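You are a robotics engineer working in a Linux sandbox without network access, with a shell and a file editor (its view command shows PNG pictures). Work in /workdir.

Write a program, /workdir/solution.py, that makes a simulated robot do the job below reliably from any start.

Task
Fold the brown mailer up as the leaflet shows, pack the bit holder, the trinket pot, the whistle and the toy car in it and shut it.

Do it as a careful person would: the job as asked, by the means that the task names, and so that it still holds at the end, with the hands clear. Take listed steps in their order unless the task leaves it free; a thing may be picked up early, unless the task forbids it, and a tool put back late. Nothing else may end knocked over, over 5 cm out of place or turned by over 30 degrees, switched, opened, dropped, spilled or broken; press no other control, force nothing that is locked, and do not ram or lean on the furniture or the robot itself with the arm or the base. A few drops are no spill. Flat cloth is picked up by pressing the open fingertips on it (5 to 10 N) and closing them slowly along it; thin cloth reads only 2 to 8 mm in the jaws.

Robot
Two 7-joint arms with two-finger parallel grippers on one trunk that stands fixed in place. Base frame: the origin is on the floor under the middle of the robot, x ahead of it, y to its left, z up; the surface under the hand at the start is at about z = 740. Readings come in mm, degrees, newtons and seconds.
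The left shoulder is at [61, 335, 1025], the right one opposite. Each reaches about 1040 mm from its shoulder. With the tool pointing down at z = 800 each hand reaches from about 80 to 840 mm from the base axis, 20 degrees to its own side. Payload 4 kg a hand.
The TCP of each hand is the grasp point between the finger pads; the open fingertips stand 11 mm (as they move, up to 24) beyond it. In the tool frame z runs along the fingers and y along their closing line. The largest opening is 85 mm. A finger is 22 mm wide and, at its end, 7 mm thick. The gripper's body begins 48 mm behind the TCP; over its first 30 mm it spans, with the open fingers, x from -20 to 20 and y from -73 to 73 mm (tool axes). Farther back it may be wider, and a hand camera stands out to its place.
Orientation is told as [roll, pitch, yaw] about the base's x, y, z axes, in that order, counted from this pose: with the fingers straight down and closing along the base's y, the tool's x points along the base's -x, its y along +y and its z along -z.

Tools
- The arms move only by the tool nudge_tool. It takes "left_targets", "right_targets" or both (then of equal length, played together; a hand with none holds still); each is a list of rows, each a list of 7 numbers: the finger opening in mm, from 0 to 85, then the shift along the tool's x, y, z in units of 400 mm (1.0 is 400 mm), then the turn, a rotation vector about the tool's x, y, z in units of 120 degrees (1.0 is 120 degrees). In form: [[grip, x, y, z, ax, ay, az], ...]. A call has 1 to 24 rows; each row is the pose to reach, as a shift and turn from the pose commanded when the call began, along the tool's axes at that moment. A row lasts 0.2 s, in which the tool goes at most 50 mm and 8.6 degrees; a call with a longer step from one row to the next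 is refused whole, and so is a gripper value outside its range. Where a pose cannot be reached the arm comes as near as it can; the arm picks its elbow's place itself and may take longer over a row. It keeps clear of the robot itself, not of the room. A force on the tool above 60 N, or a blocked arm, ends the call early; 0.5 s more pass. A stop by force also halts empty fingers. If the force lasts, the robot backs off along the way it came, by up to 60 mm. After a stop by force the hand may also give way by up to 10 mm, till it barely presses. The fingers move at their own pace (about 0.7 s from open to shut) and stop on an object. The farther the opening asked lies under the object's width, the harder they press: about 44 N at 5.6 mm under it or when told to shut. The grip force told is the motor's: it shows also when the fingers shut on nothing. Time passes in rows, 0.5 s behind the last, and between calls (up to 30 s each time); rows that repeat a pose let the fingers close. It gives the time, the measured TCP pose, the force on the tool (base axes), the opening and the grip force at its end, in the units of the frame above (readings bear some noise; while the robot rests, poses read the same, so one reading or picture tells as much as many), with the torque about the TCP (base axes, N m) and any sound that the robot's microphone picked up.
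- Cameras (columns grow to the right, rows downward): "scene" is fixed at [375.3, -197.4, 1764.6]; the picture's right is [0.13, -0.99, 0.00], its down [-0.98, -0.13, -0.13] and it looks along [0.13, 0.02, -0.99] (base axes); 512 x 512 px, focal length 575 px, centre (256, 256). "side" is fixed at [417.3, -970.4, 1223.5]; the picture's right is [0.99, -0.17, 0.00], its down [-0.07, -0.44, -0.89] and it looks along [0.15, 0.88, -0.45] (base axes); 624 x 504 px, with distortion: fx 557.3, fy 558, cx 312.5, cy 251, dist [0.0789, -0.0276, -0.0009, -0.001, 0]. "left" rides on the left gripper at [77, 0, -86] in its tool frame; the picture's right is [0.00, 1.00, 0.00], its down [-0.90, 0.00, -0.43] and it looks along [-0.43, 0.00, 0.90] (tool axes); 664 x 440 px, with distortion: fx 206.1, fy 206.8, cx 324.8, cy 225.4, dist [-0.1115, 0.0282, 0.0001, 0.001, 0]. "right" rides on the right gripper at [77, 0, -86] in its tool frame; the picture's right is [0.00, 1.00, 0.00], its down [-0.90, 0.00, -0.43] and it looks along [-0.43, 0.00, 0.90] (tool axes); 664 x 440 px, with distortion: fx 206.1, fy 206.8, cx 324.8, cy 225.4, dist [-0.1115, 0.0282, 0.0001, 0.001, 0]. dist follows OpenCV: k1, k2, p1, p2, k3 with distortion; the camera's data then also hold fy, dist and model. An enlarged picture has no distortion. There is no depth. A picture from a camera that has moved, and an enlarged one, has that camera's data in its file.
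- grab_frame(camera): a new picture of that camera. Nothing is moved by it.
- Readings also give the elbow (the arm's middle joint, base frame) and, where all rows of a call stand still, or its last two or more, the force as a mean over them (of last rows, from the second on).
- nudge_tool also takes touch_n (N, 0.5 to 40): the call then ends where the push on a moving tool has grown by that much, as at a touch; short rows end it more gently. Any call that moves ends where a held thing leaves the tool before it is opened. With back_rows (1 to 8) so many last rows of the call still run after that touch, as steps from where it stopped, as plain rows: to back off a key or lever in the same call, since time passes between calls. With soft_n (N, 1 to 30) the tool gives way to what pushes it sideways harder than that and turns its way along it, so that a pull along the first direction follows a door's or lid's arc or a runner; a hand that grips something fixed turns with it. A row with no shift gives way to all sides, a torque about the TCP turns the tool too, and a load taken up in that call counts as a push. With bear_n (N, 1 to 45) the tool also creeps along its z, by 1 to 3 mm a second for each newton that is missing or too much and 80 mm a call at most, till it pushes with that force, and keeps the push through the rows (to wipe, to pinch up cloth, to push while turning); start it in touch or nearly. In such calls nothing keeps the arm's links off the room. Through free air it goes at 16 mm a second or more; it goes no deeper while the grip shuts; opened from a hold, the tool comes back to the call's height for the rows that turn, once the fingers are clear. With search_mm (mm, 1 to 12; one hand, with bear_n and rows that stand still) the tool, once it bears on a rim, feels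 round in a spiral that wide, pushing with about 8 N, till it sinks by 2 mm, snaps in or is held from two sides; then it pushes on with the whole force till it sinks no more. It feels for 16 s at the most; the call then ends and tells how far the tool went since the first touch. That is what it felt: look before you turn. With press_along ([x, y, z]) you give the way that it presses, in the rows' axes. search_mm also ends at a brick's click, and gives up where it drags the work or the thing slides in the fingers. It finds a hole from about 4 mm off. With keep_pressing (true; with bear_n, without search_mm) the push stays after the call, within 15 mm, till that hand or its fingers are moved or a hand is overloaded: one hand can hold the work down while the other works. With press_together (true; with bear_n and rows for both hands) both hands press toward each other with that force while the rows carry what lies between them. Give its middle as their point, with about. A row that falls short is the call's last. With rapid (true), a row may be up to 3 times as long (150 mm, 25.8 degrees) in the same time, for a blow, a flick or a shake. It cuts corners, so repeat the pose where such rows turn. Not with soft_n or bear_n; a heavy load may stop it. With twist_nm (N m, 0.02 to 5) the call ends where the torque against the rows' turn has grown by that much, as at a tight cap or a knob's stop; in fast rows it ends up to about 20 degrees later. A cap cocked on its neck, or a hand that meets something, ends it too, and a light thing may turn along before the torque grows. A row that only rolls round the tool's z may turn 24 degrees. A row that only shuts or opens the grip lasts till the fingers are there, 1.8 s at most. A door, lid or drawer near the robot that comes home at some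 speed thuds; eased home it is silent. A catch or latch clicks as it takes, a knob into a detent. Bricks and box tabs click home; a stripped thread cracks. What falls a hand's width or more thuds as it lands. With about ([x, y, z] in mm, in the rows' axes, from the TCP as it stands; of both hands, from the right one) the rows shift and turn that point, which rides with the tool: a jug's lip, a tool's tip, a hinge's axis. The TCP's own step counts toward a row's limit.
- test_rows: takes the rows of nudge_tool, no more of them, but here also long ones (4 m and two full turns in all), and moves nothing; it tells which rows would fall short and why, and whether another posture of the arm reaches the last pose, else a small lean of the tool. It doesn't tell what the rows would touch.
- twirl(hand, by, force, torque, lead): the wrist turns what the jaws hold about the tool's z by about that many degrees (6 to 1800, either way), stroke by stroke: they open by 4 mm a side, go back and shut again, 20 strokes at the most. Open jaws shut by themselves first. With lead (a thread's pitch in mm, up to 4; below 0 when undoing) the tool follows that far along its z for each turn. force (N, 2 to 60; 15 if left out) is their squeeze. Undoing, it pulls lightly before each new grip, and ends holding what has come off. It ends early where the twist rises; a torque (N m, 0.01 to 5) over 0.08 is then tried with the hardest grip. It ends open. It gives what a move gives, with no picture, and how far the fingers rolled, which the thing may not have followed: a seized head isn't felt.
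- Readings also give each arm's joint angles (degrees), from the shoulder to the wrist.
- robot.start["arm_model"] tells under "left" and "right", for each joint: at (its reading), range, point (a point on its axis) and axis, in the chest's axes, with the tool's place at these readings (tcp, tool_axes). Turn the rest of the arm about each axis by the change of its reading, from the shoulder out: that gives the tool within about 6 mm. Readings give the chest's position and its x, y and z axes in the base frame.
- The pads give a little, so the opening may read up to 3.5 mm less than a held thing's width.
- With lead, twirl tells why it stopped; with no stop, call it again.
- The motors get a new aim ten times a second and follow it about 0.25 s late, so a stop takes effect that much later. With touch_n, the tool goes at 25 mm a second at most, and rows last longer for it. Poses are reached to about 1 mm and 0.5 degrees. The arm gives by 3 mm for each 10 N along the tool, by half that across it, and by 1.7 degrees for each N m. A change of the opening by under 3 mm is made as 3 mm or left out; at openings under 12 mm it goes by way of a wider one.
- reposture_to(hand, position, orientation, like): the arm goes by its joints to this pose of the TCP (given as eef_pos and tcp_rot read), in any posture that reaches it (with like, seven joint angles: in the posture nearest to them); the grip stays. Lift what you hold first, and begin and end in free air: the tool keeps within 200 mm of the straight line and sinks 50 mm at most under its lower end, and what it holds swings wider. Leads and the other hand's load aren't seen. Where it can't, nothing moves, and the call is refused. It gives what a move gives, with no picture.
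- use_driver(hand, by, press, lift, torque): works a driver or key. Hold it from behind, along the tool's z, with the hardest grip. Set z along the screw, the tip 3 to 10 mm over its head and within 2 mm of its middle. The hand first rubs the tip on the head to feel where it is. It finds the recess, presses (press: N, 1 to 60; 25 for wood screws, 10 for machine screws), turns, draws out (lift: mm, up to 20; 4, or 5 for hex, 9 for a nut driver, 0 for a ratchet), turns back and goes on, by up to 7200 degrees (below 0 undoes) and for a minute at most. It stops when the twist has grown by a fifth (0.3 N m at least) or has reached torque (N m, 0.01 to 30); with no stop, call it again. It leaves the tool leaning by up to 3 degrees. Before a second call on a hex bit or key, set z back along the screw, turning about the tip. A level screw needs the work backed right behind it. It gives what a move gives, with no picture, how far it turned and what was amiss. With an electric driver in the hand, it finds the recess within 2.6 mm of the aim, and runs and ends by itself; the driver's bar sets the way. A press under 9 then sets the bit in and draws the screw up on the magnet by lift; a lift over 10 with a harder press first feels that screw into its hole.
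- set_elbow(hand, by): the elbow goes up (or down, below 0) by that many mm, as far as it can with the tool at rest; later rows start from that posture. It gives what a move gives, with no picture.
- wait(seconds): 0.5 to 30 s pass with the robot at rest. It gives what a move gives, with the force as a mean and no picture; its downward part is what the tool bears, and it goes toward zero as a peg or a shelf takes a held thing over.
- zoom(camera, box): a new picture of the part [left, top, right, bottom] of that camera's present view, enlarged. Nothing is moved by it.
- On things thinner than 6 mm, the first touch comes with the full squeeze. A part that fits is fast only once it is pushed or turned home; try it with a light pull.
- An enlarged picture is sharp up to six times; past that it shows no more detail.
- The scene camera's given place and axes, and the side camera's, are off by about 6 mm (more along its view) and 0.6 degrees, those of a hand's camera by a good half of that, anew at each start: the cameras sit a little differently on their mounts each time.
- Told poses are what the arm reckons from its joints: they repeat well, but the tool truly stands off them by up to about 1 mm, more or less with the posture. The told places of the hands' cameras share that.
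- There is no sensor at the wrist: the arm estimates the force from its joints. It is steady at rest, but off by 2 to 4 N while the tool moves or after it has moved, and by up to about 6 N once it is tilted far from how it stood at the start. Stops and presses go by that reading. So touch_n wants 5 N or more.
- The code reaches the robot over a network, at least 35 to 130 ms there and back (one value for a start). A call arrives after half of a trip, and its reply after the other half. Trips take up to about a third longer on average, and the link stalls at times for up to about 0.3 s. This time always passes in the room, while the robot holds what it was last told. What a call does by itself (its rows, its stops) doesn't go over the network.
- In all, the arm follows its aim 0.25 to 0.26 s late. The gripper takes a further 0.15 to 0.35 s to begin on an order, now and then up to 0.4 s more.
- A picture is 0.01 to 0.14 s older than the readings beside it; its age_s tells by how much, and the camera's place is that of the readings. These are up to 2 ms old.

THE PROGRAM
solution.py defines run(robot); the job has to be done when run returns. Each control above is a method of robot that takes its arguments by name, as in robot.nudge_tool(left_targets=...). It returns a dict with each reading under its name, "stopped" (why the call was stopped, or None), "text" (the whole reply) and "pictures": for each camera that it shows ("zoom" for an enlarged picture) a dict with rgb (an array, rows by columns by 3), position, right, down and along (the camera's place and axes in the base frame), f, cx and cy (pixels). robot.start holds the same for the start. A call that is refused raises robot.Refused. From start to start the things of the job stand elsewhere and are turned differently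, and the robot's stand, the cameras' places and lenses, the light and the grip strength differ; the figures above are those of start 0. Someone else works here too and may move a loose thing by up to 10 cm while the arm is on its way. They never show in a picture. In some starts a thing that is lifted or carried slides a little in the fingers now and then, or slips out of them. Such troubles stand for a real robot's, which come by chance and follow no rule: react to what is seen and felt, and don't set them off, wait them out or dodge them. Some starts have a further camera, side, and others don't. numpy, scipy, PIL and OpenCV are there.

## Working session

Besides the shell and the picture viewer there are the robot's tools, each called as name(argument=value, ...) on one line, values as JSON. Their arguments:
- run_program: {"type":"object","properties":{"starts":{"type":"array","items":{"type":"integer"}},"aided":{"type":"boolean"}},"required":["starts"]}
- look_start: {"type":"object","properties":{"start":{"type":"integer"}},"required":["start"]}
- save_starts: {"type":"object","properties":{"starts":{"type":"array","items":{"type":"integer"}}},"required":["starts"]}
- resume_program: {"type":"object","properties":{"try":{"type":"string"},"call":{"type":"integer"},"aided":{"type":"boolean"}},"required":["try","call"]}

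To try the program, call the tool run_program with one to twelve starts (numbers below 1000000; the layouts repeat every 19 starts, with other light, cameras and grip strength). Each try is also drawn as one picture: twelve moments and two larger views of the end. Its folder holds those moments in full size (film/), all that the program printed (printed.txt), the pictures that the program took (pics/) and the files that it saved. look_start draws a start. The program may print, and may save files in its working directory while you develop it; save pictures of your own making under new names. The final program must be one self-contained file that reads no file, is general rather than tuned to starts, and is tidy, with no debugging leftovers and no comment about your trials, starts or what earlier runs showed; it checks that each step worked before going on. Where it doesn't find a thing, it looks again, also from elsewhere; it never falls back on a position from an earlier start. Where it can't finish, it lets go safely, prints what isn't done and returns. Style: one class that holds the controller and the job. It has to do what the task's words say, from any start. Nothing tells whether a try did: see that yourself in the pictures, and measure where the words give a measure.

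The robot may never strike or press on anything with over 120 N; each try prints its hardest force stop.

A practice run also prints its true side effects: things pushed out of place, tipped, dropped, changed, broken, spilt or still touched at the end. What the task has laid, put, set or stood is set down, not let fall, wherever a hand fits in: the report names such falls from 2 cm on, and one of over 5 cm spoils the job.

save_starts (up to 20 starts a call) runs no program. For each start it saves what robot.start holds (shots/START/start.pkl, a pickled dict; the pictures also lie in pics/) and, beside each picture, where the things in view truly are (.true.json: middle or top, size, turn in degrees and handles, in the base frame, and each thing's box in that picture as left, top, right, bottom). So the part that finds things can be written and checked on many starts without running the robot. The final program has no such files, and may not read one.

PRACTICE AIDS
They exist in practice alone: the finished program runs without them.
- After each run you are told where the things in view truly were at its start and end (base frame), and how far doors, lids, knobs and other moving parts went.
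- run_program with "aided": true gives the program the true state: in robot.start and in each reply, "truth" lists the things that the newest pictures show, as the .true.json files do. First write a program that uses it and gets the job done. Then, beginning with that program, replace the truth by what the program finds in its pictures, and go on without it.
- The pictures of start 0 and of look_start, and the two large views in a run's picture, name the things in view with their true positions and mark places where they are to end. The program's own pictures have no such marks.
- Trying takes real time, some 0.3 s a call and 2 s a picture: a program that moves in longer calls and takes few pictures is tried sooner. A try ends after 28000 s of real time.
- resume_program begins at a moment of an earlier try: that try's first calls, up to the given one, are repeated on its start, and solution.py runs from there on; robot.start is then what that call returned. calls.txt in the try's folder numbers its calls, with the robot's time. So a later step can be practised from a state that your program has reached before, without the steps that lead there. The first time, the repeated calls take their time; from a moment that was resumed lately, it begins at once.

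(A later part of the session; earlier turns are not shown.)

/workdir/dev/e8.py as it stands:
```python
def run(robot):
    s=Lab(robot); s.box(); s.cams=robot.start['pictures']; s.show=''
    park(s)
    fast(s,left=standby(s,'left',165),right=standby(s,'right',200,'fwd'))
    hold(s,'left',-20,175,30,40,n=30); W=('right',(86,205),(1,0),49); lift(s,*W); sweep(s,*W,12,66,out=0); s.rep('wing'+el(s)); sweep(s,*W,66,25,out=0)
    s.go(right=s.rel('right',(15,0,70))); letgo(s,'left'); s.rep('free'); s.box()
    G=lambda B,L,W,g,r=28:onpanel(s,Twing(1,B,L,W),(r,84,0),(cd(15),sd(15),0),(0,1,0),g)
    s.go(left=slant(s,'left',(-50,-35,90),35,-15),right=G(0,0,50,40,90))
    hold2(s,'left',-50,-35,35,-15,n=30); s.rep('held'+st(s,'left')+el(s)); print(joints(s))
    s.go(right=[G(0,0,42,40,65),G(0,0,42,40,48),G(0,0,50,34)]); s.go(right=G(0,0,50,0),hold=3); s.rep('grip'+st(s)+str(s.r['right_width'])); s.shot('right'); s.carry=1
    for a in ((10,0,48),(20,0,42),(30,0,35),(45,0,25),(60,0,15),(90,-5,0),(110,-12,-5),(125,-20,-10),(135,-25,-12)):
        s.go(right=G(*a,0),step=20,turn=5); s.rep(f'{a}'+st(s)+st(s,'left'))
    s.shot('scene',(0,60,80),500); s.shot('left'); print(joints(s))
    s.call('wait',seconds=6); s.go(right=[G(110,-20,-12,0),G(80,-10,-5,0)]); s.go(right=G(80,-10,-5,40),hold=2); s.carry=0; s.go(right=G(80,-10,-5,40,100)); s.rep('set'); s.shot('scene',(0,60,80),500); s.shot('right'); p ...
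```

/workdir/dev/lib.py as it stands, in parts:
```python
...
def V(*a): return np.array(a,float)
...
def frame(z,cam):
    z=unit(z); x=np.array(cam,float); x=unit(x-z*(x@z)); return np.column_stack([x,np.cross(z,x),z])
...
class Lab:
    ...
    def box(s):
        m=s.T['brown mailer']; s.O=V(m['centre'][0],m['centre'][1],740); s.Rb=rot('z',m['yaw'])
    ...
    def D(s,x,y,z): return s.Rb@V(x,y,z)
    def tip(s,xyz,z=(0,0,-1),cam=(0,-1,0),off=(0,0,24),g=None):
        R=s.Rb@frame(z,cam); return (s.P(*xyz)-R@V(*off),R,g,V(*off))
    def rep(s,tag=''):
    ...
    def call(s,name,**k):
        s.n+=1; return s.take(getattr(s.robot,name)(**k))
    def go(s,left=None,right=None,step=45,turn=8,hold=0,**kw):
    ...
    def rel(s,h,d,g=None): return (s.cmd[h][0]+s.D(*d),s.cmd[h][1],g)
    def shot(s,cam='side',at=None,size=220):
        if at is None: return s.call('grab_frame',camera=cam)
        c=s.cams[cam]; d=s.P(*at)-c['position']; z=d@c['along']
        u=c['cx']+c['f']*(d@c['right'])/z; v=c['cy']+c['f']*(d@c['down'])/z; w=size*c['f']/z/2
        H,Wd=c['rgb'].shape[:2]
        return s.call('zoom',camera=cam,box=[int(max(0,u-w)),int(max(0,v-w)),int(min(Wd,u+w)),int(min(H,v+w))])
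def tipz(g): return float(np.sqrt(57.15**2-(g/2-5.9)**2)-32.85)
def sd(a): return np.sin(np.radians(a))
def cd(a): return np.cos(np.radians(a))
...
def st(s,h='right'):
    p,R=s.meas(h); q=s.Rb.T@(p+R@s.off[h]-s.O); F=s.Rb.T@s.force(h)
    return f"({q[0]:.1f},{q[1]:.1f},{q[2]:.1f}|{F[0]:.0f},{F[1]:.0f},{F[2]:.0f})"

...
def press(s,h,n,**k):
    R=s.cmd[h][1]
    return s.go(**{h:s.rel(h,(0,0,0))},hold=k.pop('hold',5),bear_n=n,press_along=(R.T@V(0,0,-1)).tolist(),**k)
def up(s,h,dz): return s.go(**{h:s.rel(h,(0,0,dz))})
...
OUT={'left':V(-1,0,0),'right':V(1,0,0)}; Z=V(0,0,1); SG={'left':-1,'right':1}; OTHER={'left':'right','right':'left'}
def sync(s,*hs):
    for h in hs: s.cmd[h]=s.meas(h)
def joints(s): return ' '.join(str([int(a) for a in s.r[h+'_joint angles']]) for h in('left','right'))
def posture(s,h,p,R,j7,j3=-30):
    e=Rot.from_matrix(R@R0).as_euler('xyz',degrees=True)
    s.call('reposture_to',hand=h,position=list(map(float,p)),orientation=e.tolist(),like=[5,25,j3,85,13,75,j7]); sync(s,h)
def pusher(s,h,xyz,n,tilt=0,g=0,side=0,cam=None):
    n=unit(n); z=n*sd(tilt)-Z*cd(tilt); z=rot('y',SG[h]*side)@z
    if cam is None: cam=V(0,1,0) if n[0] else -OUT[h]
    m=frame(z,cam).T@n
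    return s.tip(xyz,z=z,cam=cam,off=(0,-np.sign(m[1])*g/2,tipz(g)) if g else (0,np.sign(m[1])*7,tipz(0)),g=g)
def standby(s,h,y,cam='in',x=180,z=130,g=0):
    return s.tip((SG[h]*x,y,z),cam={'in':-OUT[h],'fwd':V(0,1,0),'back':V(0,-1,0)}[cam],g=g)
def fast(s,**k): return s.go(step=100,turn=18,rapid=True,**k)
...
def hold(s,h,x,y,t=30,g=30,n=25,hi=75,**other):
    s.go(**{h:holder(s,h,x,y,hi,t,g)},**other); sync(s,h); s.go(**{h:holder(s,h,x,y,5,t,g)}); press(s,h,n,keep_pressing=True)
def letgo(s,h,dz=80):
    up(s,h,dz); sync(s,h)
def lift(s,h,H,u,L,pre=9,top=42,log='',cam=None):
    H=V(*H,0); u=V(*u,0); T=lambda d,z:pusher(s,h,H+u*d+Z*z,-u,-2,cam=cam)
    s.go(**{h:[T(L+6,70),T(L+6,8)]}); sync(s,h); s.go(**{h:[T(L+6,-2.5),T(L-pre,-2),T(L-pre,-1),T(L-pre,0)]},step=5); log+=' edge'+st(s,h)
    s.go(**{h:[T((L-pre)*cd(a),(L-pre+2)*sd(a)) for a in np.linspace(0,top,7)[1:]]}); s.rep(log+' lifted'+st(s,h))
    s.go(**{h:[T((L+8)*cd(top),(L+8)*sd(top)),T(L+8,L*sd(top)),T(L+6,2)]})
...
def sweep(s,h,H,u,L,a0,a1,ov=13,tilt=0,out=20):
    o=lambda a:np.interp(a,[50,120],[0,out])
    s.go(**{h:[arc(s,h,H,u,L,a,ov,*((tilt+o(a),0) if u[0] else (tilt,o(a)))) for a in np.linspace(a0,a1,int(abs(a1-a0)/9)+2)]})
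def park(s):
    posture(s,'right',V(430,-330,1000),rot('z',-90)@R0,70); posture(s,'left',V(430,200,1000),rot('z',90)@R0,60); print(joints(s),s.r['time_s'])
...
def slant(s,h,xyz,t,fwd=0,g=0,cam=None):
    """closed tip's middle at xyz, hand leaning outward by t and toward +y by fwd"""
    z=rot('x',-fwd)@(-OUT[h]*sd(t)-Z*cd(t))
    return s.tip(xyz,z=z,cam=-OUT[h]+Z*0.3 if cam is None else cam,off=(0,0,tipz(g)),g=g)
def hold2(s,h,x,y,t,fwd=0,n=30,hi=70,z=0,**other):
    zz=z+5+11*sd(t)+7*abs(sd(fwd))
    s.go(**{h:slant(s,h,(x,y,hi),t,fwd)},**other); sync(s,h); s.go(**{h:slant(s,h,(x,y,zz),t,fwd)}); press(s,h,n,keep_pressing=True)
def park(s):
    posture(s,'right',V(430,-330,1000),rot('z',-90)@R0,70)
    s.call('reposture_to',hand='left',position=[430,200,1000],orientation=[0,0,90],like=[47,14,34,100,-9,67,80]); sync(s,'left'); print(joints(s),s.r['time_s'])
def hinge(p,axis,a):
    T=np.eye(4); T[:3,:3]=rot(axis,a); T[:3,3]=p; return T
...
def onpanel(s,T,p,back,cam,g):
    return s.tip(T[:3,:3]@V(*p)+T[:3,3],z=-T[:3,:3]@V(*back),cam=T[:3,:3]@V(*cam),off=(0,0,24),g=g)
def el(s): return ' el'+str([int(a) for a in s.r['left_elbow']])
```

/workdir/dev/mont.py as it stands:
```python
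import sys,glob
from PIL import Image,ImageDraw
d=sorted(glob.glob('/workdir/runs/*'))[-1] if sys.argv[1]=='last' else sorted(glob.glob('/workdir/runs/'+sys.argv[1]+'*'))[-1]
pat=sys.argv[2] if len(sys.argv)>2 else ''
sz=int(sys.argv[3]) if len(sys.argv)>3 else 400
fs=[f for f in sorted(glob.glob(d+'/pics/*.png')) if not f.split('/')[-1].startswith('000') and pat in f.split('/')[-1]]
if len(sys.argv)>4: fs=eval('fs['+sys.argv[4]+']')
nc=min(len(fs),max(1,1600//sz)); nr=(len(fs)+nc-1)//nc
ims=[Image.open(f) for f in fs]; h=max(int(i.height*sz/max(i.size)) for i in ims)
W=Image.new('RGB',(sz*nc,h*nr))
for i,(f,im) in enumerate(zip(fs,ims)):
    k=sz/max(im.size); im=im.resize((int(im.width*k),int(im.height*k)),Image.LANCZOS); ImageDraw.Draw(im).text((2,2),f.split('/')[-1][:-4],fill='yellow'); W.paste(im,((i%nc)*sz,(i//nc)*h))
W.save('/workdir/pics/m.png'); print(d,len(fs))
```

```bash
cd /workdir && head -c 1500 $(ls -d runs/* | tail -1)/printed.txt; python3 dev/mont.py last '' 400
```

```text
[43, 15, 31, 99, -8, 67, 79] [-15, 12, -18, 102, 4, 65, 85] 8.4
[9]  edge(132.7,205.9,-0.2|7,-0,2) lifted(122.9,205.9,28.7|7,1,3) box=[428.0, -128.0, 742.0],-88.0,0 Rw=37
[11] wing el[382, 162, 1237]  Rw=67
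[15] free box=[428.0, -128.0, 742.0],-87.0,0 Rw=32
[19] held(-50.1,-34.5,8.8|-9,-3,30) el[435, 312, 1215] box=[428.0, -128.0, 741.0],-87.0,0 Rw=32
[3, 63, -55, 127, -37, -38, 103] [-3, 70, 26, 41, -54, 103, 31]
[21] grip(105.2,204.8,22.9|3,1,-1)2.9  Rw=50
[23] (10, 0, 48)(105.4,199.1,45.6|2,3,0)(-50.0,-34.3,8.7|-8,-3,30) box=[429.0, -128.0, 742.0],-87.0,0 lid=3 Rw=49
[24] (20, 0, 42)(107.1,190.3,66.1|2,3,-1)(-49.9,-34.3,8.7|-8,-2,30)  lid=6 Rw=43
[25] (30, 0, 35)(109.3,177.8,85.3|5,3,-1)(-49.9,-34.3,8.7|-8,-2,30)  lid=6 Rw=36
[26] (45, 0, 25)(111.6,155.5,110.0|3,4,-0)(-49.8,-34.3,8.7|-8,-2,30) box=[429.0, -128.0, 741.0],-87.0,0 B=41 lid=5 Rw=26
[27] (60, 0, 15)(113.1,128.0,128.5|3,5,-0)(-49.8,-34.3,8.7|-8,-2,30)  B=56 lid=5 Rw=16
[28] (90, -5, 0)(114.0,71.4,145.0|4,7,4)(-49.8,-34.3,8.7|-8,-2,30)  B=85 lid=2 Rw=1
[29] (110, -12, -5)(114.0,34.9,142.6|5,5,7)(-49.8,-34.3,8.7|-8,-2,30)  B=103 lid=-3 Rw=-4
[30] (125, -20, -10)(113.4,13.5,136.4|6,4,12)(-49.8,-34.3,8.7|-7,-2,30)  B=116 lid=-8 Rw=-9
[31] (135, -25, -12)(113.3,-1.8,129.3|9,0,15)(-49.8,-34.3,8.7|-8,-2,29)  B=126 lid=-13 Rw=-11
[4, 63, -55, 127, -37, -38, 103] [-37, 57, -13, 100, -43, 79, 176]
[37] set box=[429.0, -129.0, 741.0],-87.0,0 B=69
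[4, 63, -55, 127, -37, -38, 103] [-32, 72, -9, 60, -44, 104, 119]
/workdir/runs/031_start11 5
```

View /workdir/pics/m.png

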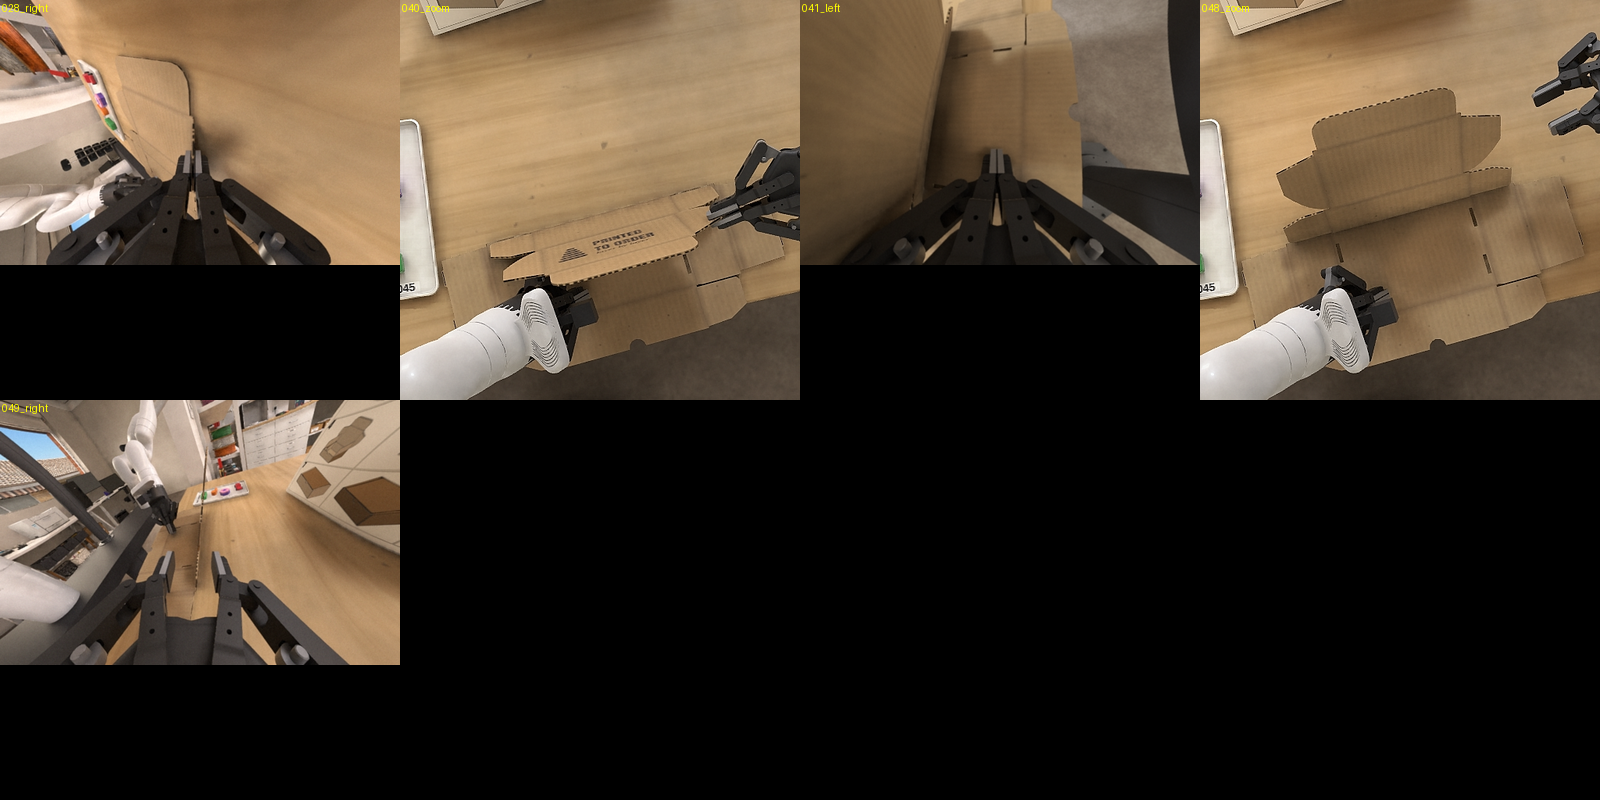

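```bash
cd /workdir
cat >> dev/lib.py <<'E'
FRONT=V(0,-1,0); BACK=V(0,1,0)
def Tlid(B,L): return hinge((0,61.4,2.8),'x',B)@hinge((0,58,0),'x',L)
def Twing(sg,B,L,W): return Tlid(B,L)@hinge((sg*86,0,0),'y',-sg*W)
def backwall(s):
    fast(s,left=standby(s,'left',165),right=standby(s,'right',200,'fwd'))
    hold(s,'left',-20,175,30,40,n=30); W=('right',(86,205),(1,0),49); lift(s,*W); sweep(s,*W,12,66,out=0); sweep(s,*W,66,25,out=0)
    s.go(right=s.rel('right',(15,0,70))); letgo(s,'left'); s.box()
    G=lambda B,L,W,g,r=28:onpanel(s,Twing(1,B,L,W),(r,84,-1.4),(cd(15),sd(15),0),(0,1,0),g)
    s.go(left=slant(s,'left',(-50,-42,90),10,-10),right=G(0,0,50,40,90))
    hold2(s,'left',-50,-42,10,-10,n=35); s.rep('held'+st(s,'left')+el(s)); print(joints(s))
    s.go(right=[G(0,0,42,40,65),G(0,0,42,40,48),G(0,0,50,34)]); s.go(right=G(0,0,50,0),hold=3); s.carry=1
    s.go(right=[G(*a,0) for a in ((10,0,48),(20,0,42),(30,0,35),(45,0,25),(60,0,15),(75,-2,8),(90,-7,0),(110,-18,-5),(125,-28,-10))],step=20,turn=6)
    for a in ((135,-36,-12),(143,-42,-12),(150,-48,-12)): s.go(right=G(*a,0),step=20,turn=5); s.rep(f'{a}'+st(s)+st(s,'left'))
    print(joints(s)); s.call('wait',seconds=6); s.go(right=[G(125,-35,-12,0),G(100,-25,-12,0),G(80,-15,-5,0)]); s.go(right=G(80,-15,-5,40),hold=2); s.carry=0; s.go(right=G(80,-15,-5,40,100)); s.rep('set')
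def shift(s,h,x,y,at=(0,0),out=0):
    s.box(); s.go(**{h:slant(s,h,(*at,90),out)}); sync(s,h); s.go(**{h:slant(s,h,(*at,6+11*sd(out)),out)}); press(s,h,10)
    p,R=s.cmd[h]; d=V(x,y,740)-s.O; s.go(**{h:(p+d*(1+5/np.linalg.norm(d)),R)},step=8,bear_n=10,press_along=(R.T@-Z).tolist()); letgo(s,h); s.rep('shifted'); s.box()
def frontwall(s,pre=20):
    T=lambda y,z:pusher(s,'right',(35,y,z),(0,1,0),-2); L=58; E=-119.4
    hold2(s,'left',-15,15,30,n=44,hi=90,right=T(E-6,90)); s.go(right=T(E-6,8)); sync(s,'right'); print(joints(s),el(s),st(s,'left'))
    s.go(right=[T(E-6,-2.5),T(E+2,-2),T(E+pre,-1),T(E+pre,-0.5)],step=5); s.rep('edge'+st(s)+st(s,'left'))
    s.go(right=[T(-61.4-L*cd(a)+pre,(L-4)*sd(a)) for a in np.linspace(0,42,7)[1:]]); s.rep('top'+st(s)+st(s,'left'))
    s.go(right=[T(-115,36),T(E-8,36),T(E-6,2)]); s.box(); W=('right',(45,-61.4),(0,-1),58)
    sweep(s,*W,12,134,out=25); s.rep('over'+st(s)); s.call('wait',seconds=6); sweep(s,*W,134,60,out=25); s.go(right=s.rel('right',(40,-10,70))); s.rep('set')
def ear(s,h,fb,r=44,top=132):
    sg=SG[h]; H=V(sg*95,fb*68,36); out,fw=(30,-10) if fb>0 else (15,0)
    def E(a,dz=0,gap=0):
        d=V(sg*cd(a),-fb*sd(a),0); n=V(sg*sd(a),fb*cd(a),0); R=s.Rb.T@slant(s,h,H,out,0,cam=FRONT)[1]; sup=11*abs(n@R[:,0])+7*abs(n@R[:,1])
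        return slant(s,h,H+r*d+n*(1.4+gap+sup)+Z*dz,out,fw*np.clip(a/90,0,1),cam=FRONT)
    a=E(0,0,12); s.go(**{h:[(a[0]+s.D(sg*50,0,90),*a[1:]),(a[0]+s.D(sg*30,0,20),*a[1:]),a]}); sync(s,h)
    s.go(**{h:[E(a) for a in np.linspace(0,top,14)]}); s.rep('ear'+st(s,h)+el(s)); print(joints(s)); s.call('wait',seconds=5)
    s.go(**{h:[E(a) for a in np.linspace(top,60,7)]+[E(60,0,15),E(60,70,50)]}); s.rep('set')
E
cat > dev/e10.py <<'E'
def run(robot):
    s=Lab(robot); s.box(); s.cams=robot.start['pictures']; s.show=''
    park(s); backwall(s); letgo(s,'left'); s.go(right=s.rel('right',(40,-60,60))); s.go(right=standby(s,'right',-40,z=150,x=230))
    shift(s,'left',520,-170,(-30,-15)); frontwall(s); s.box()
    s.go(right=slant(s,'right',(190,-70,130),15,cam=FRONT))
    ear(s,'right',-1); ear(s,'right',1); letgo(s,'left',110); s.box()
    s.go(left=slant(s,'left',(-190,-70,130),15,cam=FRONT),right=slant(s,'right',(100,0,130),25))
    hold2(s,'right',30,0,25,n=25,hi=90); ear(s,'left',-1); ear(s,'left',1); letgo(s,'right',110); s.rep('ears done'); s.shot('scene',(0,30,60),450)
E
cat dev/lib.py dev/e10.py > solution.py; python3 dev/fake.py 11 | grep -v "^\[[0-9]*\] (" | cut -c1-150
```

```text
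[45, 15, 34, 99, -9, 67, 80] [-18, 12, -22, 102, 5, 66, 84] 8
[9]  edge(126.0,205.0,0.0|0,0,0) lifted(115.7,205.0,28.1|0,0,0) box=[428.0, -128.0, 741.0],-88.0,0  
[18] held(-50.0,-42.0,8.1|0,0,0) el[174, 66, 1332]   
[67, 42, 21, 107, -36, 21, 66] [-17, 70, -17, 42, -18, 92, 18]
[67, 42, 21, 107, -36, 21, 66] [-60, 78, -58, 96, -4, 64, 130]
[29] set   
[37] shifted   
[35, 47, 0, 102, -66, 25, 112] [13, 34, -25, 133, 38, 21, 19]  el[314, 154, 1311] (-15.0,15.0,10.5|0,0,0)
[42] edge(35.0,-99.4,-0.5|0,0,0)(-15.0,15.0,10.5|0,0,0)   
[43] top(35.0,-84.5,36.1|0,0,0)(-15.0,15.0,10.5|0,0,0)   
[45] over(45.0,-31.1,34.7|0,0,0)   
[48] set   
[51] ear(75.8,-26.1,36.0|0,0,0) el[314, 154, 1311]   
[35, 47, 0, 102, -66, 25, 112] [-34, 51, -63, 122, 54, 37, 120]
[53] set   
[55] ear(75.4,26.4,36.0|0,0,0) el[314, 154, 1311]   
[35, 47, 0, 102, -66, 25, 112] [-46, 58, -62, 122, 56, 22, 131]
[57] set   
[64] ear(-75.8,-26.1,36.0|0,0,0) el[261, 158, 1353]   
[41, 38, 0, 105, -24, 27, 157] [-24, 49, -42, 119, 17, 18, 69]
[66] set   
SHORT 67 ['left out of reach [ 25.  25.  -3. 115. -28.  34. 172.]']
left elbow max (66, array([ 222.,  260., 1407.]))
time 141.2 calls 67
```

```bash
cd /workdir && python3 - <<'E'
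s=open('dev/lib.py').read()
i=s.rindex('def ear(')
s=s[:i]+s[i:].replace('cam=FRONT','cam=FRONT-OUT[h]*0.5')
open('dev/lib.py','w').write(s)
E
sed -i "s/slant(s,'right',(190,-70,130),15,cam=FRONT)/slant(s,'right',(190,-70,130),15,cam=V(-.5,-1,0))/; s/slant(s,'left',(-190,-70,130),15,cam=FRONT)/slant(s,'left',(-190,-70,130),15,cam=V(.5,-1,0))/" dev/e10.py; cat dev/lib.py dev/e10.py > solution.py; python3 dev/fake.py 11 | tail -3
```

```text
SHORT 67 ['left out of reach [ 11.  38.  -4. 101. -43.  41. 174.]']
left elbow max (66, array([ 292.,  291., 1374.]))
time 140.0 calls 67
```

run_program(starts=[11], aided=true)

```text
start 11: the program ran to its end; ended at 173 s after 73 calls; force stops 0; side effects: none; picture: runs/032_start11/film.png
truly, at the start (base frame, mm): brown mailer middle [428.0, -128.0, 741.0], turned -88.0 degrees; bit holder middle [482.0, 169.0, 753.0], turned -90.0 degrees; brown mailer inside top [432.0, -128.0, 743.0], turned -88.0 degrees; trinket pot middle [580.0, 148.0, 753.0], turned -83.0 degrees; whistle middle [531.0, 188.0, 752.0], turned -98.0 degrees; toy car middle [641.0, 170.0, 754.0], turned -87.0 degrees; order tray middle [556.0, 170.0, 746.0], turned -93.0 degrees; brown mailer right back ear middle [522.0, -246.0, 741.0], turned to 0.0 degrees (shut 90.0, open 0.0); brown mailer right outer wall middle [433.0, -255.0, 741.0], turned to 0.0 degrees (shut 90.0, open 0.0); brown mailer right wall top middle [435.0, -287.0, 741.0], turned to 0.0 degrees (shut 90.0, open 0.0); brown mailer back wall middle [518.0, -124.0, 741.0], turned to -0.0 degrees (shut 90.0, open 0.0); brown mailer right inner wall middle [436.0, -319.0, 741.0], turned to 0.0 degrees (shut 90.0, open 0.0); brown mailer right lid wing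 middle [613.0, -228.0, 741.0], turned to 0.0 degrees (shut 90.0, open 0.0); brown mailer left inner wall middle [419.0, 64.0, 741.0], turned to 0.0 degrees (shut 90.0, open 0.0); brown mailer lid middle [607.0, -120.0, 741.0], turned to -0.0 degrees (shut 90.0, open 0.0); brown mailer right front ear middle [344.0, -254.0, 741.0], turned to 0.0 degrees (shut 90.0, open 0.0)
truly, at the end (base frame, mm): brown mailer middle [522.0, -170.0, 741.0], turned -83.0 degrees; bit holder middle [482.0, 169.0, 753.0], turned -90.0 degrees; brown mailer inside top [526.0, -170.0, 743.0], turned -83.0 degrees; trinket pot middle [580.0, 148.0, 753.0], turned -83.0 degrees; whistle middle [531.0, 188.0, 752.0], turned -98.0 degrees; toy car middle [641.0, 170.0, 754.0], turned -87.0 degrees; brown mailer left lid wing middle [620.0, -50.0, 849.0], turned to 0.3 degrees (shut 90.0, open 0.0); brown mailer lid middle [632.0, -157.0, 848.0], turned to -14.2 degrees (shut 90.0, open 0.0); brown mailer right front ear middle [490.0, -277.0, 775.0], turned to 74.9 degrees (shut 90.0, open 0.0); brown mailer right back ear middle [578.0, -267.0, 776.0], turned to 73.6 degrees (shut 90.0, open 0.0); brown mailer left back ear middle [554.0, -62.0, 776.0], turned to 70.7 degrees (shut 90.0, open 0.0); brown mailer front wall middle [453.0, -178.0, 769.0], turned to 74.0 degrees (shut 90.0, open 0.0); brown mailer back wall middle [591.0, -162.0, 769.0], turned to 72.4 degrees (shut 90.0, open 0.0); brown mailer right lid wing middle [645.0, -265.0, 849.0], turned to 1.1 degrees (shut 90.0, open 0.0); brown mailer left inner wall middle [499.0, 20.0, 742.0], turned to -0.0 degrees (shut 90.0, open 0.0); brown mailer left wall top middle [503.0, -12.0, 742.0], turned to -0.0 degrees (shut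 90.0, open 0.0)
truly, parts that move: brown mailer right back ear turns from 90 (shut) to 0 (open) degrees: 0 at the start, -3.7 to 128.5 on the way, 73.6 at the end; brown mailer right outer wall turns from 90 (shut) to 0 (open) degrees: 0 at the start, 0 to 0.1 on the way, 0 at the end; brown mailer right wall top turns from 90 (shut) to 0 (open) degrees: 0 at the start, 0 to 0.1 on the way, 0 at the end; brown mailer back wall turns from 90 (shut) to 0 (open) degrees: -0 at the start, -0 to 136.4 on the way, 72.4 at the end; brown mailer right inner wall turns from 90 (shut) to 0 (open) degrees: 0 at the start, 0 to 0 on the way, -0 at the end; brown mailer right lid wing turns from 90 (shut) to 0 (open) degrees: 0 at the start, -10.9 to 66.6 on the way, 1.1 at the end; brown mailer left inner wall turns from 90 (shut) to 0 (open) degrees: 0 at the start, 0 to 0 on the way, -0 at the end; brown mailer lid turns from 90 (shut) to 0 (open) degrees: -0 at the start, -31.1 to 3.8 on the way, -14.2 at the end
[43, 15, 31, 99, -8, 67, 79] [-15, 12, -18, 102, 4, 65, 85] 8.4
[9]  edge(132.6,205.0,-0.2|7,1,2) lifted(122.9,205.0,28.5|8,0,2) box=[428.0, -128.0, 742.0],-88.0,0 Rw=36
[19] held(-48.9,-41.7,4.4|-10,-7,35) el[179, 67, 1331] box=[428.0, -128.0, 741.0],-87.0,0 Rw=32
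[66, 43, 19, 107, -31, 19, 60] [-3, 70, 26, 42, -54, 103, 31]
[24] (135, -36, -12)(113.7,15.0,133.5|5,3,10)(-47.9,-40.7,4.5|-9,-6,34) box=[429.0, -129.0, 741.0],-87.0,0 B=121 F=1 lid=-16 Rw=-11
[25] (143, -42, -12)(113.8,6.7,126.8|6,0,9)(-47.9,-40.7,4.5|-9,-6,34)  B=132 F=1 lid=-27 Rw=-11
[26] (150, -48, -12)(113.9,2.4,123.9|7,6,17)(-47.9,-40.7,4.4|-9,-6,33)  B=135 F=1 LBe=-2 RBe=-2 lid=-30 Rw=-9
[66, 43, 19, 107, -31, 18, 59] [-29, 58, -2, 96, -47, 87, 173]
[30] set box=[430.0, -128.0, 741.0],-87.0,0 B=74 F=1 LBe=-1 RBe=-1 Rw=1
[38] shifted box=[514.0, -168.0, 741.0],-85.0,0 B=68 F=1 LBe=-1 RBe=-1 lid=-14
[29, 55, -9, 83, -39, 26, 85] [15, 34, -4, 123, 5, 24, 70]  el[363, 165, 1265] (-12.0,17.2,8.1|-16,-11,43)
[43] edge(36.7,-110.0,-0.2|2,-16,10)(-10.4,22.3,8.1|-11,-7,41) box=[521.0, -171.0, 741.0],-85.0,0 B=68 LBe=-1 lid=-14
[44] top(37.7,-94.4,35.4|4,-13,5)(-10.1,24.6,7.9|-11,-6,42) box=[524.0, -171.0, 741.0],-84.0,0 B=68 F=39 LBe=-1 lid=-14
[46] over(44.1,-32.3,35.8|1,-2,4) box=[526.0, -172.0, 741.0],-83.0,0 B=68 F=132 LBe=-1 RBe=-1 lid=-14
[49] set  B=68 F=77 LBe=-1 lid=-14
[52] ear(76.1,-25.8,36.1|2,-0,4) el[365, 167, 1264]  B=68 F=79 LBe=-1 RBe=-1 RFe=130
[29, 55, -9, 83, -39, 24, 86] [-24, 46, -36, 101, 16, 40, 145]
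[54] set  B=68 F=75 LBe=-1 RFe=75 lid=-14
[56] ear(72.9,27.5,36.7|4,-1,2) el[365, 167, 1264] box=[526.0, -173.0, 741.0],-83.0,0 B=76 F=75 LBe=-1 RBe=128 RFe=75 Rw=1
[29, 55, -9, 83, -39, 24, 86] [-39, 58, -50, 97, 17, 36, 154]
[58] set  B=72 F=75 LBe=-1 RBe=74 lid=-14 Rw=1
[65] ear(-75.3,-27.1,35.3|-3,0,-1) el[314, 155, 1310] box=[521.0, -170.0, 741.0],-83.0,0 B=72 F=78 LBe=-1 RBe=74 LFe=132 RFe=75
[35, 47, -6, 86, -9, 36, 114] [-21, 52, -32, 98, 0, 36, 96]
[67] set  B=72 F=74 RBe=74 LFe=76 RFe=75 lid=-14
[69] ear(-74.9,27.9,34.4|-3,-1,0) el[355, 224, 1305] box=[522.0, -170.0, 741.0],-83.0,0 B=77 F=74 LBe=124 RBe=74 LFe=76 RFe=75
[20, 48, -18, 97, -20, 10, 136] [-21, 52, -32, 98, 0, 36, 96]
[71] set  B=72 F=74 LBe=71 RBe=74 RFe=75
[72] ears done  B=72 F=74 LBe=71 RBe=74 RFe=75 lid=-14 Rw=1
```

```bash
cd /workdir && tail -3 runs/032_start11/calls.txt; python3 dev/mont.py last '' 700
```

```text
71 172.0 s nudge_tool
72 173.2 s nudge_tool
73 173.4 s zoom
/workdir/runs/032_start11 1
```

View /workdir/pics/m.png

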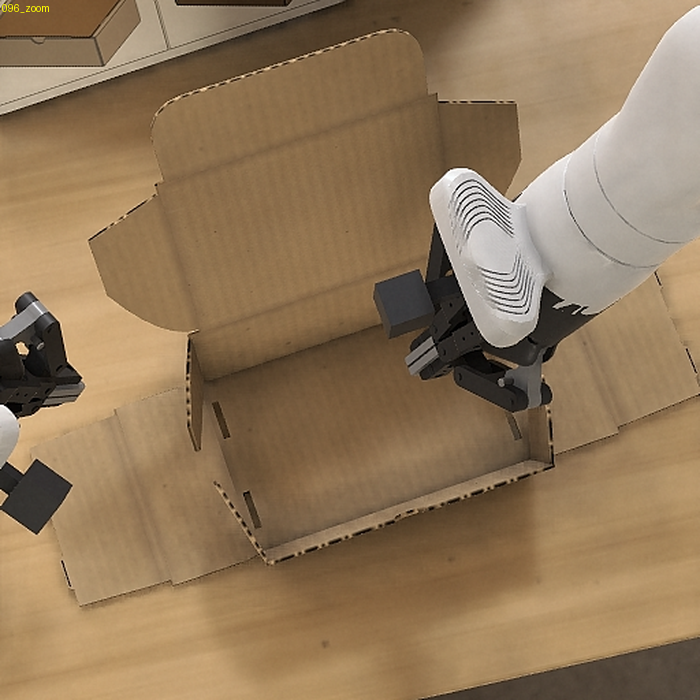

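```bash
cd /workdir
cat >> dev/lib.py <<'E'
def chain(al,th,d):
    u=lambda a:V(cd(a),sd(a)); p=al+th
    return V(98.3,2.8)+57.9*u(al)+6.9*u(al+th/2)+d*u(p)+2.8*u(p-90)
def roller(s,h,al,th,g=0,ov=14,fw=0,dx=0,dz=0):
    p=al+th
    if p<90: x,z=chain(al,th,55.4); z=max(z-ov,2)
    else: x,z=chain(al,th,55.4-ov)
    x+=g/2+np.interp(p,[170,190],[7,0])
    return s.tip((SG[h]*(x+dx),-4,z+dz),z=V(0,sd(fw),-cd(fw)),cam=BACK,off=(0,0,tipz(g)),g=g)
def side(s,h):
    o=OTHER[h]; sg=SG[h]; R=lambda *a,**k:roller(s,h,*a,**k)
    hold2(s,o,-sg*40,0,20,n=30,hi=90,**{h:R(0,0,dx=8,dz=100)}); print(joints(s),el(s))
    lift(s,h,(sg*156.2,0),(sg,0),62.5)
    for a in((0,15),(0,50),(20,50),(40,50),(60,52),(80,55),(90,65)): s.go(**{h:R(*a)},step=10); s.rep(f'{a}'+st(s,h))
    s.go(**{h:R(90,30,fw=10,dx=50)}); s.go(**{h:R(90,30,g=60,fw=10,dx=20)},hold=4); s.rep('open')
    for a in((90,50),(90,70),(90,90),(90,105),(90,120),(90,135)): s.go(**{h:R(*a,g=60,fw=10)},step=10); s.rep(f'{a}'+st(s,h))
    s.shot('scene',(0,30,60),350); print(joints(s),el(s))
    for th in(135,145,155,165,173,180):
        g=max(0,102-chain(90,th,41.4)[0]); s.go(**{h:R(90,th,g=g,fw=10)},step=10,hold=2); s.rep(f'pinch {th} {g:.0f} {s.r[h+"_width"]}'+st(s,h))
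    p=s.cmd[h]; s.go(**{h:(*p,0)},hold=2); s.rep(f'shut {s.r[h+"_width"]}'+st(s,h)); s.go(**{h:(*p,40)},hold=2); up(s,h,90); s.rep('side done'); s.shot('scene',(0,30,60),350)
E
cat > dev/e11.py <<'E'
def run(robot):
    s=Lab(robot); s.shot('scene'); s.box(); s.cams=s.call('grab_frame',camera='scene')['pictures']; s.show=''
    s.go(left=slant(s,'left',(-200,0,150),0,cam=V(1,0,0)))
    side(s,'left')
E
cat dev/lib.py dev/e11.py > solution.py
```

```text
(no output)
```

resume_program(try="032_start11", call=72, aided=true)

```text
start 11: the program ran to its end; ended at 224 s after 36 calls; force stops 0; side effects: order box is still touched; picture: runs/033_start11/film.png
truly, at the start (base frame, mm): brown mailer middle [428.0, -128.0, 741.0], turned -88.0 degrees; bit holder middle [482.0, 169.0, 753.0], turned -90.0 degrees; brown mailer inside top [432.0, -128.0, 743.0], turned -88.0 degrees; trinket pot middle [580.0, 148.0, 753.0], turned -83.0 degrees; whistle middle [531.0, 188.0, 752.0], turned -98.0 degrees; toy car middle [641.0, 170.0, 754.0], turned -87.0 degrees; order tray middle [556.0, 170.0, 746.0], turned -93.0 degrees; brown mailer right back ear middle [522.0, -246.0, 741.0], turned to 0.0 degrees (shut 90.0, open 0.0); brown mailer right outer wall middle [433.0, -255.0, 741.0], turned to 0.0 degrees (shut 90.0, open 0.0); brown mailer right wall top middle [435.0, -287.0, 741.0], turned to 0.0 degrees (shut 90.0, open 0.0); brown mailer back wall middle [518.0, -124.0, 741.0], turned to -0.0 degrees (shut 90.0, open 0.0); brown mailer right inner wall middle [436.0, -319.0, 741.0], turned to 0.0 degrees (shut 90.0, open 0.0); brown mailer right lid wing middle [613.0, -228.0, 741.0], turned to 0.0 degrees (shut 90.0, open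 0.0); brown mailer left inner wall middle [419.0, 64.0, 741.0], turned to 0.0 degrees (shut 90.0, open 0.0); brown mailer lid middle [607.0, -120.0, 741.0], turned to -0.0 degrees (shut 90.0, open 0.0); brown mailer right front ear middle [344.0, -254.0, 741.0], turned to 0.0 degrees (shut 90.0, open 0.0)
truly, at the end (base frame, mm): brown mailer middle [523.0, -172.0, 741.0], turned -83.0 degrees; bit holder middle [482.0, 169.0, 753.0], turned -90.0 degrees; brown mailer inside top [527.0, -172.0, 743.0], turned -83.0 degrees; trinket pot middle [580.0, 148.0, 753.0], turned -83.0 degrees; whistle middle [531.0, 188.0, 752.0], turned -98.0 degrees; toy car middle [641.0, 170.0, 754.0], turned -87.0 degrees; brown mailer right back ear middle [580.0, -268.0, 776.0], turned to 73.6 degrees (shut 90.0, open 0.0); brown mailer right front ear middle [492.0, -279.0, 776.0], turned to 74.9 degrees (shut 90.0, open 0.0); brown mailer back wall middle [593.0, -163.0, 769.0], turned to 72.3 degrees (shut 90.0, open 0.0); brown mailer right outer wall middle [539.0, -299.0, 742.0], turned to 0.0 degrees (shut 90.0, open 0.0); brown mailer front wall middle [454.0, -181.0, 769.0], turned to 73.7 degrees (shut 90.0, open 0.0); brown mailer left front ear middle [467.0, -77.0, 776.0], turned to 75.6 degrees (shut 90.0, open 0.0); brown mailer left back ear middle [555.0, -63.0, 776.0], turned to 70.7 degrees (shut 90.0, open 0.0); brown mailer right wall top middle [543.0, -331.0, 742.0], turned to 0.0 degrees (shut 90.0, open 0.0); brown mailer left lid wing middle [620.0, -51.0, 849.0], turned to 0.3 degrees (shut 90.0, open 0.0); brown mailer left outer wall middle [507.0, -45.0, 742.0], turned to 0.1 degrees (shut 90.0, open 0.0)
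truly, parts that move: brown mailer right back ear turns from 90 (shut) to 0 (open) degrees: 0 at the start, -3.7 to 128.5 on the way, 73.6 at the end; brown mailer right outer wall turns from 90 (shut) to 0 (open) degrees: 0 at the start, 0 to 0.1 on the way, 0 at the end; brown mailer right wall top turns from 90 (shut) to 0 (open) degrees: 0 at the start, 0 to 0.1 on the way, 0 at the end; brown mailer back wall turns from 90 (shut) to 0 (open) degrees: -0 at the start, -0 to 136.4 on the way, 72.3 at the end; brown mailer right inner wall turns from 90 (shut) to 0 (open) degrees: 0 at the start, 0 to 0 on the way, -0 at the end; brown mailer right lid wing turns from 90 (shut) to 0 (open) degrees: 0 at the start, -10.9 to 66.6 on the way, 1.1 at the end; brown mailer left inner wall turns from 90 (shut) to 0 (open) degrees: 0 at the start, 0 to 30.5 on the way, 12.8 at the end; brown mailer lid turns from 90 (shut) to 0 (open) degrees: -0 at the start, -31.1 to 3.8 on the way, -14.2 at the end
[57, 42, 42, 90, -31, 60, -12] [-17, 50, -29, 98, 5, 36, 90]  el[220, 94, 1335]
[9]  edge(-216.9,0.4,-0.1|-12,-1,3) lifted(-202.1,0.3,38.4|-12,-3,5) box=[522.0, -170.0, 741.0],-83.0,0 B=72 F=74 LBe=71 RBe=74 RFe=75 Lt=14 Li=28
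[11] (0, 15)(-229.3,-1.6,2.0|-8,2,1)  B=72 F=74 RBe=74 RFe=75 Lt=-1 Li=7
[12] (0, 50)(-212.6,-2.1,35.0|-11,1,4) box=[523.0, -172.0, 741.0],-83.0,0 B=72 F=74 RBe=74 LFe=76 RFe=75 Lt=12 Li=30
[13] (20, 50)(-186.1,-4.0,64.1|-1,0,-2)  B=72 F=74 LBe=71 RBe=74 LFe=76 RFe=75 Lt=-1 Li=13
[14] (40, 50)(-155.4,-4.0,86.2|-2,-1,-1)  B=72 F=74 LBe=71 RBe=74 LFe=76 RFe=75 Lt=-1 Li=13
[15] (60, 52)(-122.1,-4.7,98.1|-3,0,0)  B=72 F=74 LBe=71 RBe=74 LFe=76 RFe=75
[16] (80, 55)(-86.2,-4.0,97.6|-1,-1,-1)  B=72 F=74 LBe=71 RBe=74 LFe=76 RFe=75
[17] (90, 65)(-64.9,-4.2,86.5|-2,0,-1)  B=72 F=74 LBe=71 RBe=74 LFe=76 RFe=75
[19] open  B=72 F=74 LBe=71 RBe=74 LFe=76 RFe=75 Lt=-1
[20] (90, 50)(-101.9,-4.3,95.3|-1,0,-2)  B=72 F=74 LBe=71 RBe=74 LFe=76 RFe=75
[21] (90, 70)(-92.9,-4.8,82.7|-1,-1,-0)  B=72 F=74 LBe=71 RBe=74 LFe=76 RFe=75 Lt=-1
[22] (90, 90)(-84.7,-4.6,67.9|-2,-0,0)  B=72 F=74 LBe=71 RBe=74 LFe=76 RFe=75 Lt=-1
[23] (90, 105)(-81.9,-4.5,57.1|-2,-1,0)  B=72 F=74 LBe=71 RBe=74 LFe=76 RFe=75 Lt=-1
[24] (90, 120)(-84.5,-5.0,45.1|-1,0,1)  B=72 F=74 LBe=71 RBe=74 LFe=76 RFe=75 Lt=-1
[25] (90, 135)(-90.3,-4.5,35.3|-1,-1,1)  B=72 F=74 LBe=71 RBe=74 LFe=76 RFe=75 Lt=-1 Li=13
[68, 56, 42, 78, -34, 51, -28] [-17, 50, -29, 98, 5, 36, 90]  el[195, 6, 1256]
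[27] pinch 135 41 41.6(-81.4,-4.6,35.6|-2,-0,-1)  B=72 F=74 LBe=71 RBe=74 LFe=82 RFe=75 Lt=-1
[28] pinch 145 36 36.8(-83.3,-4.2,30.2|-1,-1,1)  B=72 F=74 LBe=71 RBe=74 LFe=82 RFe=75 Lt=-1 Li=13
[29] pinch 155 30 30.7(-86.7,-4.9,25.1|-2,-0,0)  B=72 F=74 LBe=71 RBe=74 LFe=82 RFe=75 Lt=-1 Li=13
[30] pinch 165 24 24.0(-89.8,-4.2,21.7|1,0,0)  B=72 F=74 LBe=71 RBe=74 LFe=82 RFe=75 Lt=-1 Li=13
[31] pinch 173 18 18.9(-92.6,-4.5,20.5|0,-1,0)  B=72 F=74 LBe=71 RBe=74 LFe=82 RFe=75 Lt=-1 Li=13
[32] pinch 180 13 14.1(-95.1,-4.4,18.7|0,-1,0)  B=72 F=74 LBe=71 RBe=74 LFe=82 RFe=75 Lt=-1 Li=13
[33] shut 3.2(-94.7,-4.9,19.0|0,-0,-0)  B=72 F=74 LBe=71 RBe=74 LFe=88 RFe=75 Lt=-1 Li=13
[35] side done  B=72 F=74 LBe=71 RBe=74 LFe=76 RFe=75
```

```bash
cd /workdir && cat > dev/e9.py <<'E'
def run(robot):
    s=Lab(robot); s.box(); s.cams=robot.start['pictures']; s.show=''
    park(s); c=s.cams['scene']; p=c['position']+c['along']*600-c['down']*60+c['right']*60
    for R,g in ((frame(V(0,1,0),V(0,0,-1)),0),(frame(V(0,1,0),V(0,0,-1)),60),(frame(V(0,1,0),V(1,0,0)),0)):
        posture(s,'right',p,R,0,-60) if g==0 else 0
        s.go(right=(p,R,g),hold=5); s.shot('scene',s.Rb.T@(p+V(0,-20,0)-s.O),140); print(s.r['right_eef_pos'],s.r['right_tcp_rot'])
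E
cat dev/lib.py dev/e9.py > solution.py
```

```text
(no output)
```

run_program(starts=[11], aided=true)

```text
start 11: the program ran to its end; ended at 29 s after 10 calls; force stops 0; side effects: none; picture: runs/034_start11/film.png
truly, at the start (base frame, mm): brown mailer middle [428.0, -128.0, 741.0], turned -88.0 degrees; bit holder middle [482.0, 169.0, 753.0], turned -90.0 degrees; brown mailer inside top [432.0, -128.0, 743.0], turned -88.0 degrees; trinket pot middle [580.0, 148.0, 753.0], turned -83.0 degrees; whistle middle [531.0, 188.0, 752.0], turned -98.0 degrees; toy car middle [641.0, 170.0, 754.0], turned -87.0 degrees; order tray middle [556.0, 170.0, 746.0], turned -93.0 degrees; brown mailer right back ear middle [522.0, -246.0, 741.0], turned to 0.0 degrees (shut 90.0, open 0.0); brown mailer right outer wall middle [433.0, -255.0, 741.0], turned to 0.0 degrees (shut 90.0, open 0.0); brown mailer right wall top middle [435.0, -287.0, 741.0], turned to 0.0 degrees (shut 90.0, open 0.0); brown mailer back wall middle [518.0, -124.0, 741.0], turned to -0.0 degrees (shut 90.0, open 0.0); brown mailer right inner wall middle [436.0, -319.0, 741.0], turned to 0.0 degrees (shut 90.0, open 0.0); brown mailer right lid wing middle [613.0, -228.0, 741.0], turned to 0.0 degrees (shut 90.0, open 0.0); brown mailer left inner wall middle [419.0, 64.0, 741.0], turned to 0.0 degrees (shut 90.0, open 0.0); brown mailer lid middle [607.0, -120.0, 741.0], turned to -0.0 degrees (shut 90.0, open 0.0); brown mailer right front ear middle [344.0, -254.0, 741.0], turned to 0.0 degrees (shut 90.0, open 0.0)
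truly, at the end (base frame, mm): brown mailer middle [428.0, -128.0, 741.0], turned -88.0 degrees; bit holder middle [482.0, 169.0, 753.0], turned -90.0 degrees; brown mailer inside top [432.0, -128.0, 743.0], turned -88.0 degrees; trinket pot middle [580.0, 148.0, 753.0], turned -83.0 degrees; whistle middle [531.0, 188.0, 752.0], turned -98.0 degrees; toy car middle [641.0, 170.0, 754.0], turned -87.0 degrees; order tray middle [556.0, 170.0, 746.0], turned -93.0 degrees; brown mailer left inner wall middle [419.0, 64.0, 741.0], turned to 0.0 degrees (shut 90.0, open 0.0); brown mailer left wall top middle [421.0, 32.0, 741.0], turned to 0.0 degrees (shut 90.0, open 0.0); brown mailer left outer wall middle [422.0, 0.0, 741.0], turned to 0.0 degrees (shut 90.0, open 0.0); brown mailer left back ear middle [512.0, -2.0, 741.0], turned to 0.0 degrees (shut 90.0, open 0.0); brown mailer left front ear middle [333.0, -10.0, 741.0], turned to 0.0 degrees (shut 90.0, open 0.0); brown mailer left lid wing middle [604.0, -12.0, 741.0], turned to 0.0 degrees (shut 90.0, open 0.0); brown mailer back wall middle [518.0, -124.0, 741.0], turned to -0.0 degrees (shut 90.0, open 0.0); brown mailer front wall middle [338.0, -132.0, 741.0], turned to 0.0 degrees (shut 90.0, open 0.0); brown mailer lid middle [607.0, -120.0, 741.0], turned to -0.0 degrees (shut 90.0, open 0.0)
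truly, parts that move: brown mailer right back ear turns from 90 (shut) to 0 (open) degrees: 0 at the start, 0 to 0 on the way, 0 at the end; brown mailer right outer wall turns from 90 (shut) to 0 (open) degrees: 0 at the start, 0 to 0 on the way, 0 at the end; brown mailer right wall top turns from 90 (shut) to 0 (open) degrees: 0 at the start, 0 to 0 on the way, 0 at the end; brown mailer back wall turns from 90 (shut) to 0 (open) degrees: -0 at the start, -0 to -0 on the way, -0 at the end; brown mailer right inner wall turns from 90 (shut) to 0 (open) degrees: 0 at the start, 0 to 0 on the way, 0 at the end; brown mailer right lid wing turns from 90 (shut) to 0 (open) degrees: 0 at the start, 0 to 0 on the way, 0 at the end; brown mailer left inner wall turns from 90 (shut) to 0 (open) degrees: 0 at the start, 0 to 0 on the way, 0 at the end; brown mailer lid turns from 90 (shut) to 0 (open) degrees: -0 at the start, -0 to -0 on the way, -0 at the end
[43, 15, 31, 99, -8, 67, 79] [-16, 12, -19, 102, 4, 66, 85] 8.4
[449.3, -170.0, 1211.2] [88.6, -90.0, 1.0]
[449.3, -170.0, 1211.2] [99.7, -90.0, -10.1]
[449.2, -169.8, 1212.7] [-89.9, 0.3, 179.9]
```

```bash
cd /workdir && python3 dev/mont.py last '' 530
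```

```text
/workdir/runs/034_start11 3
```

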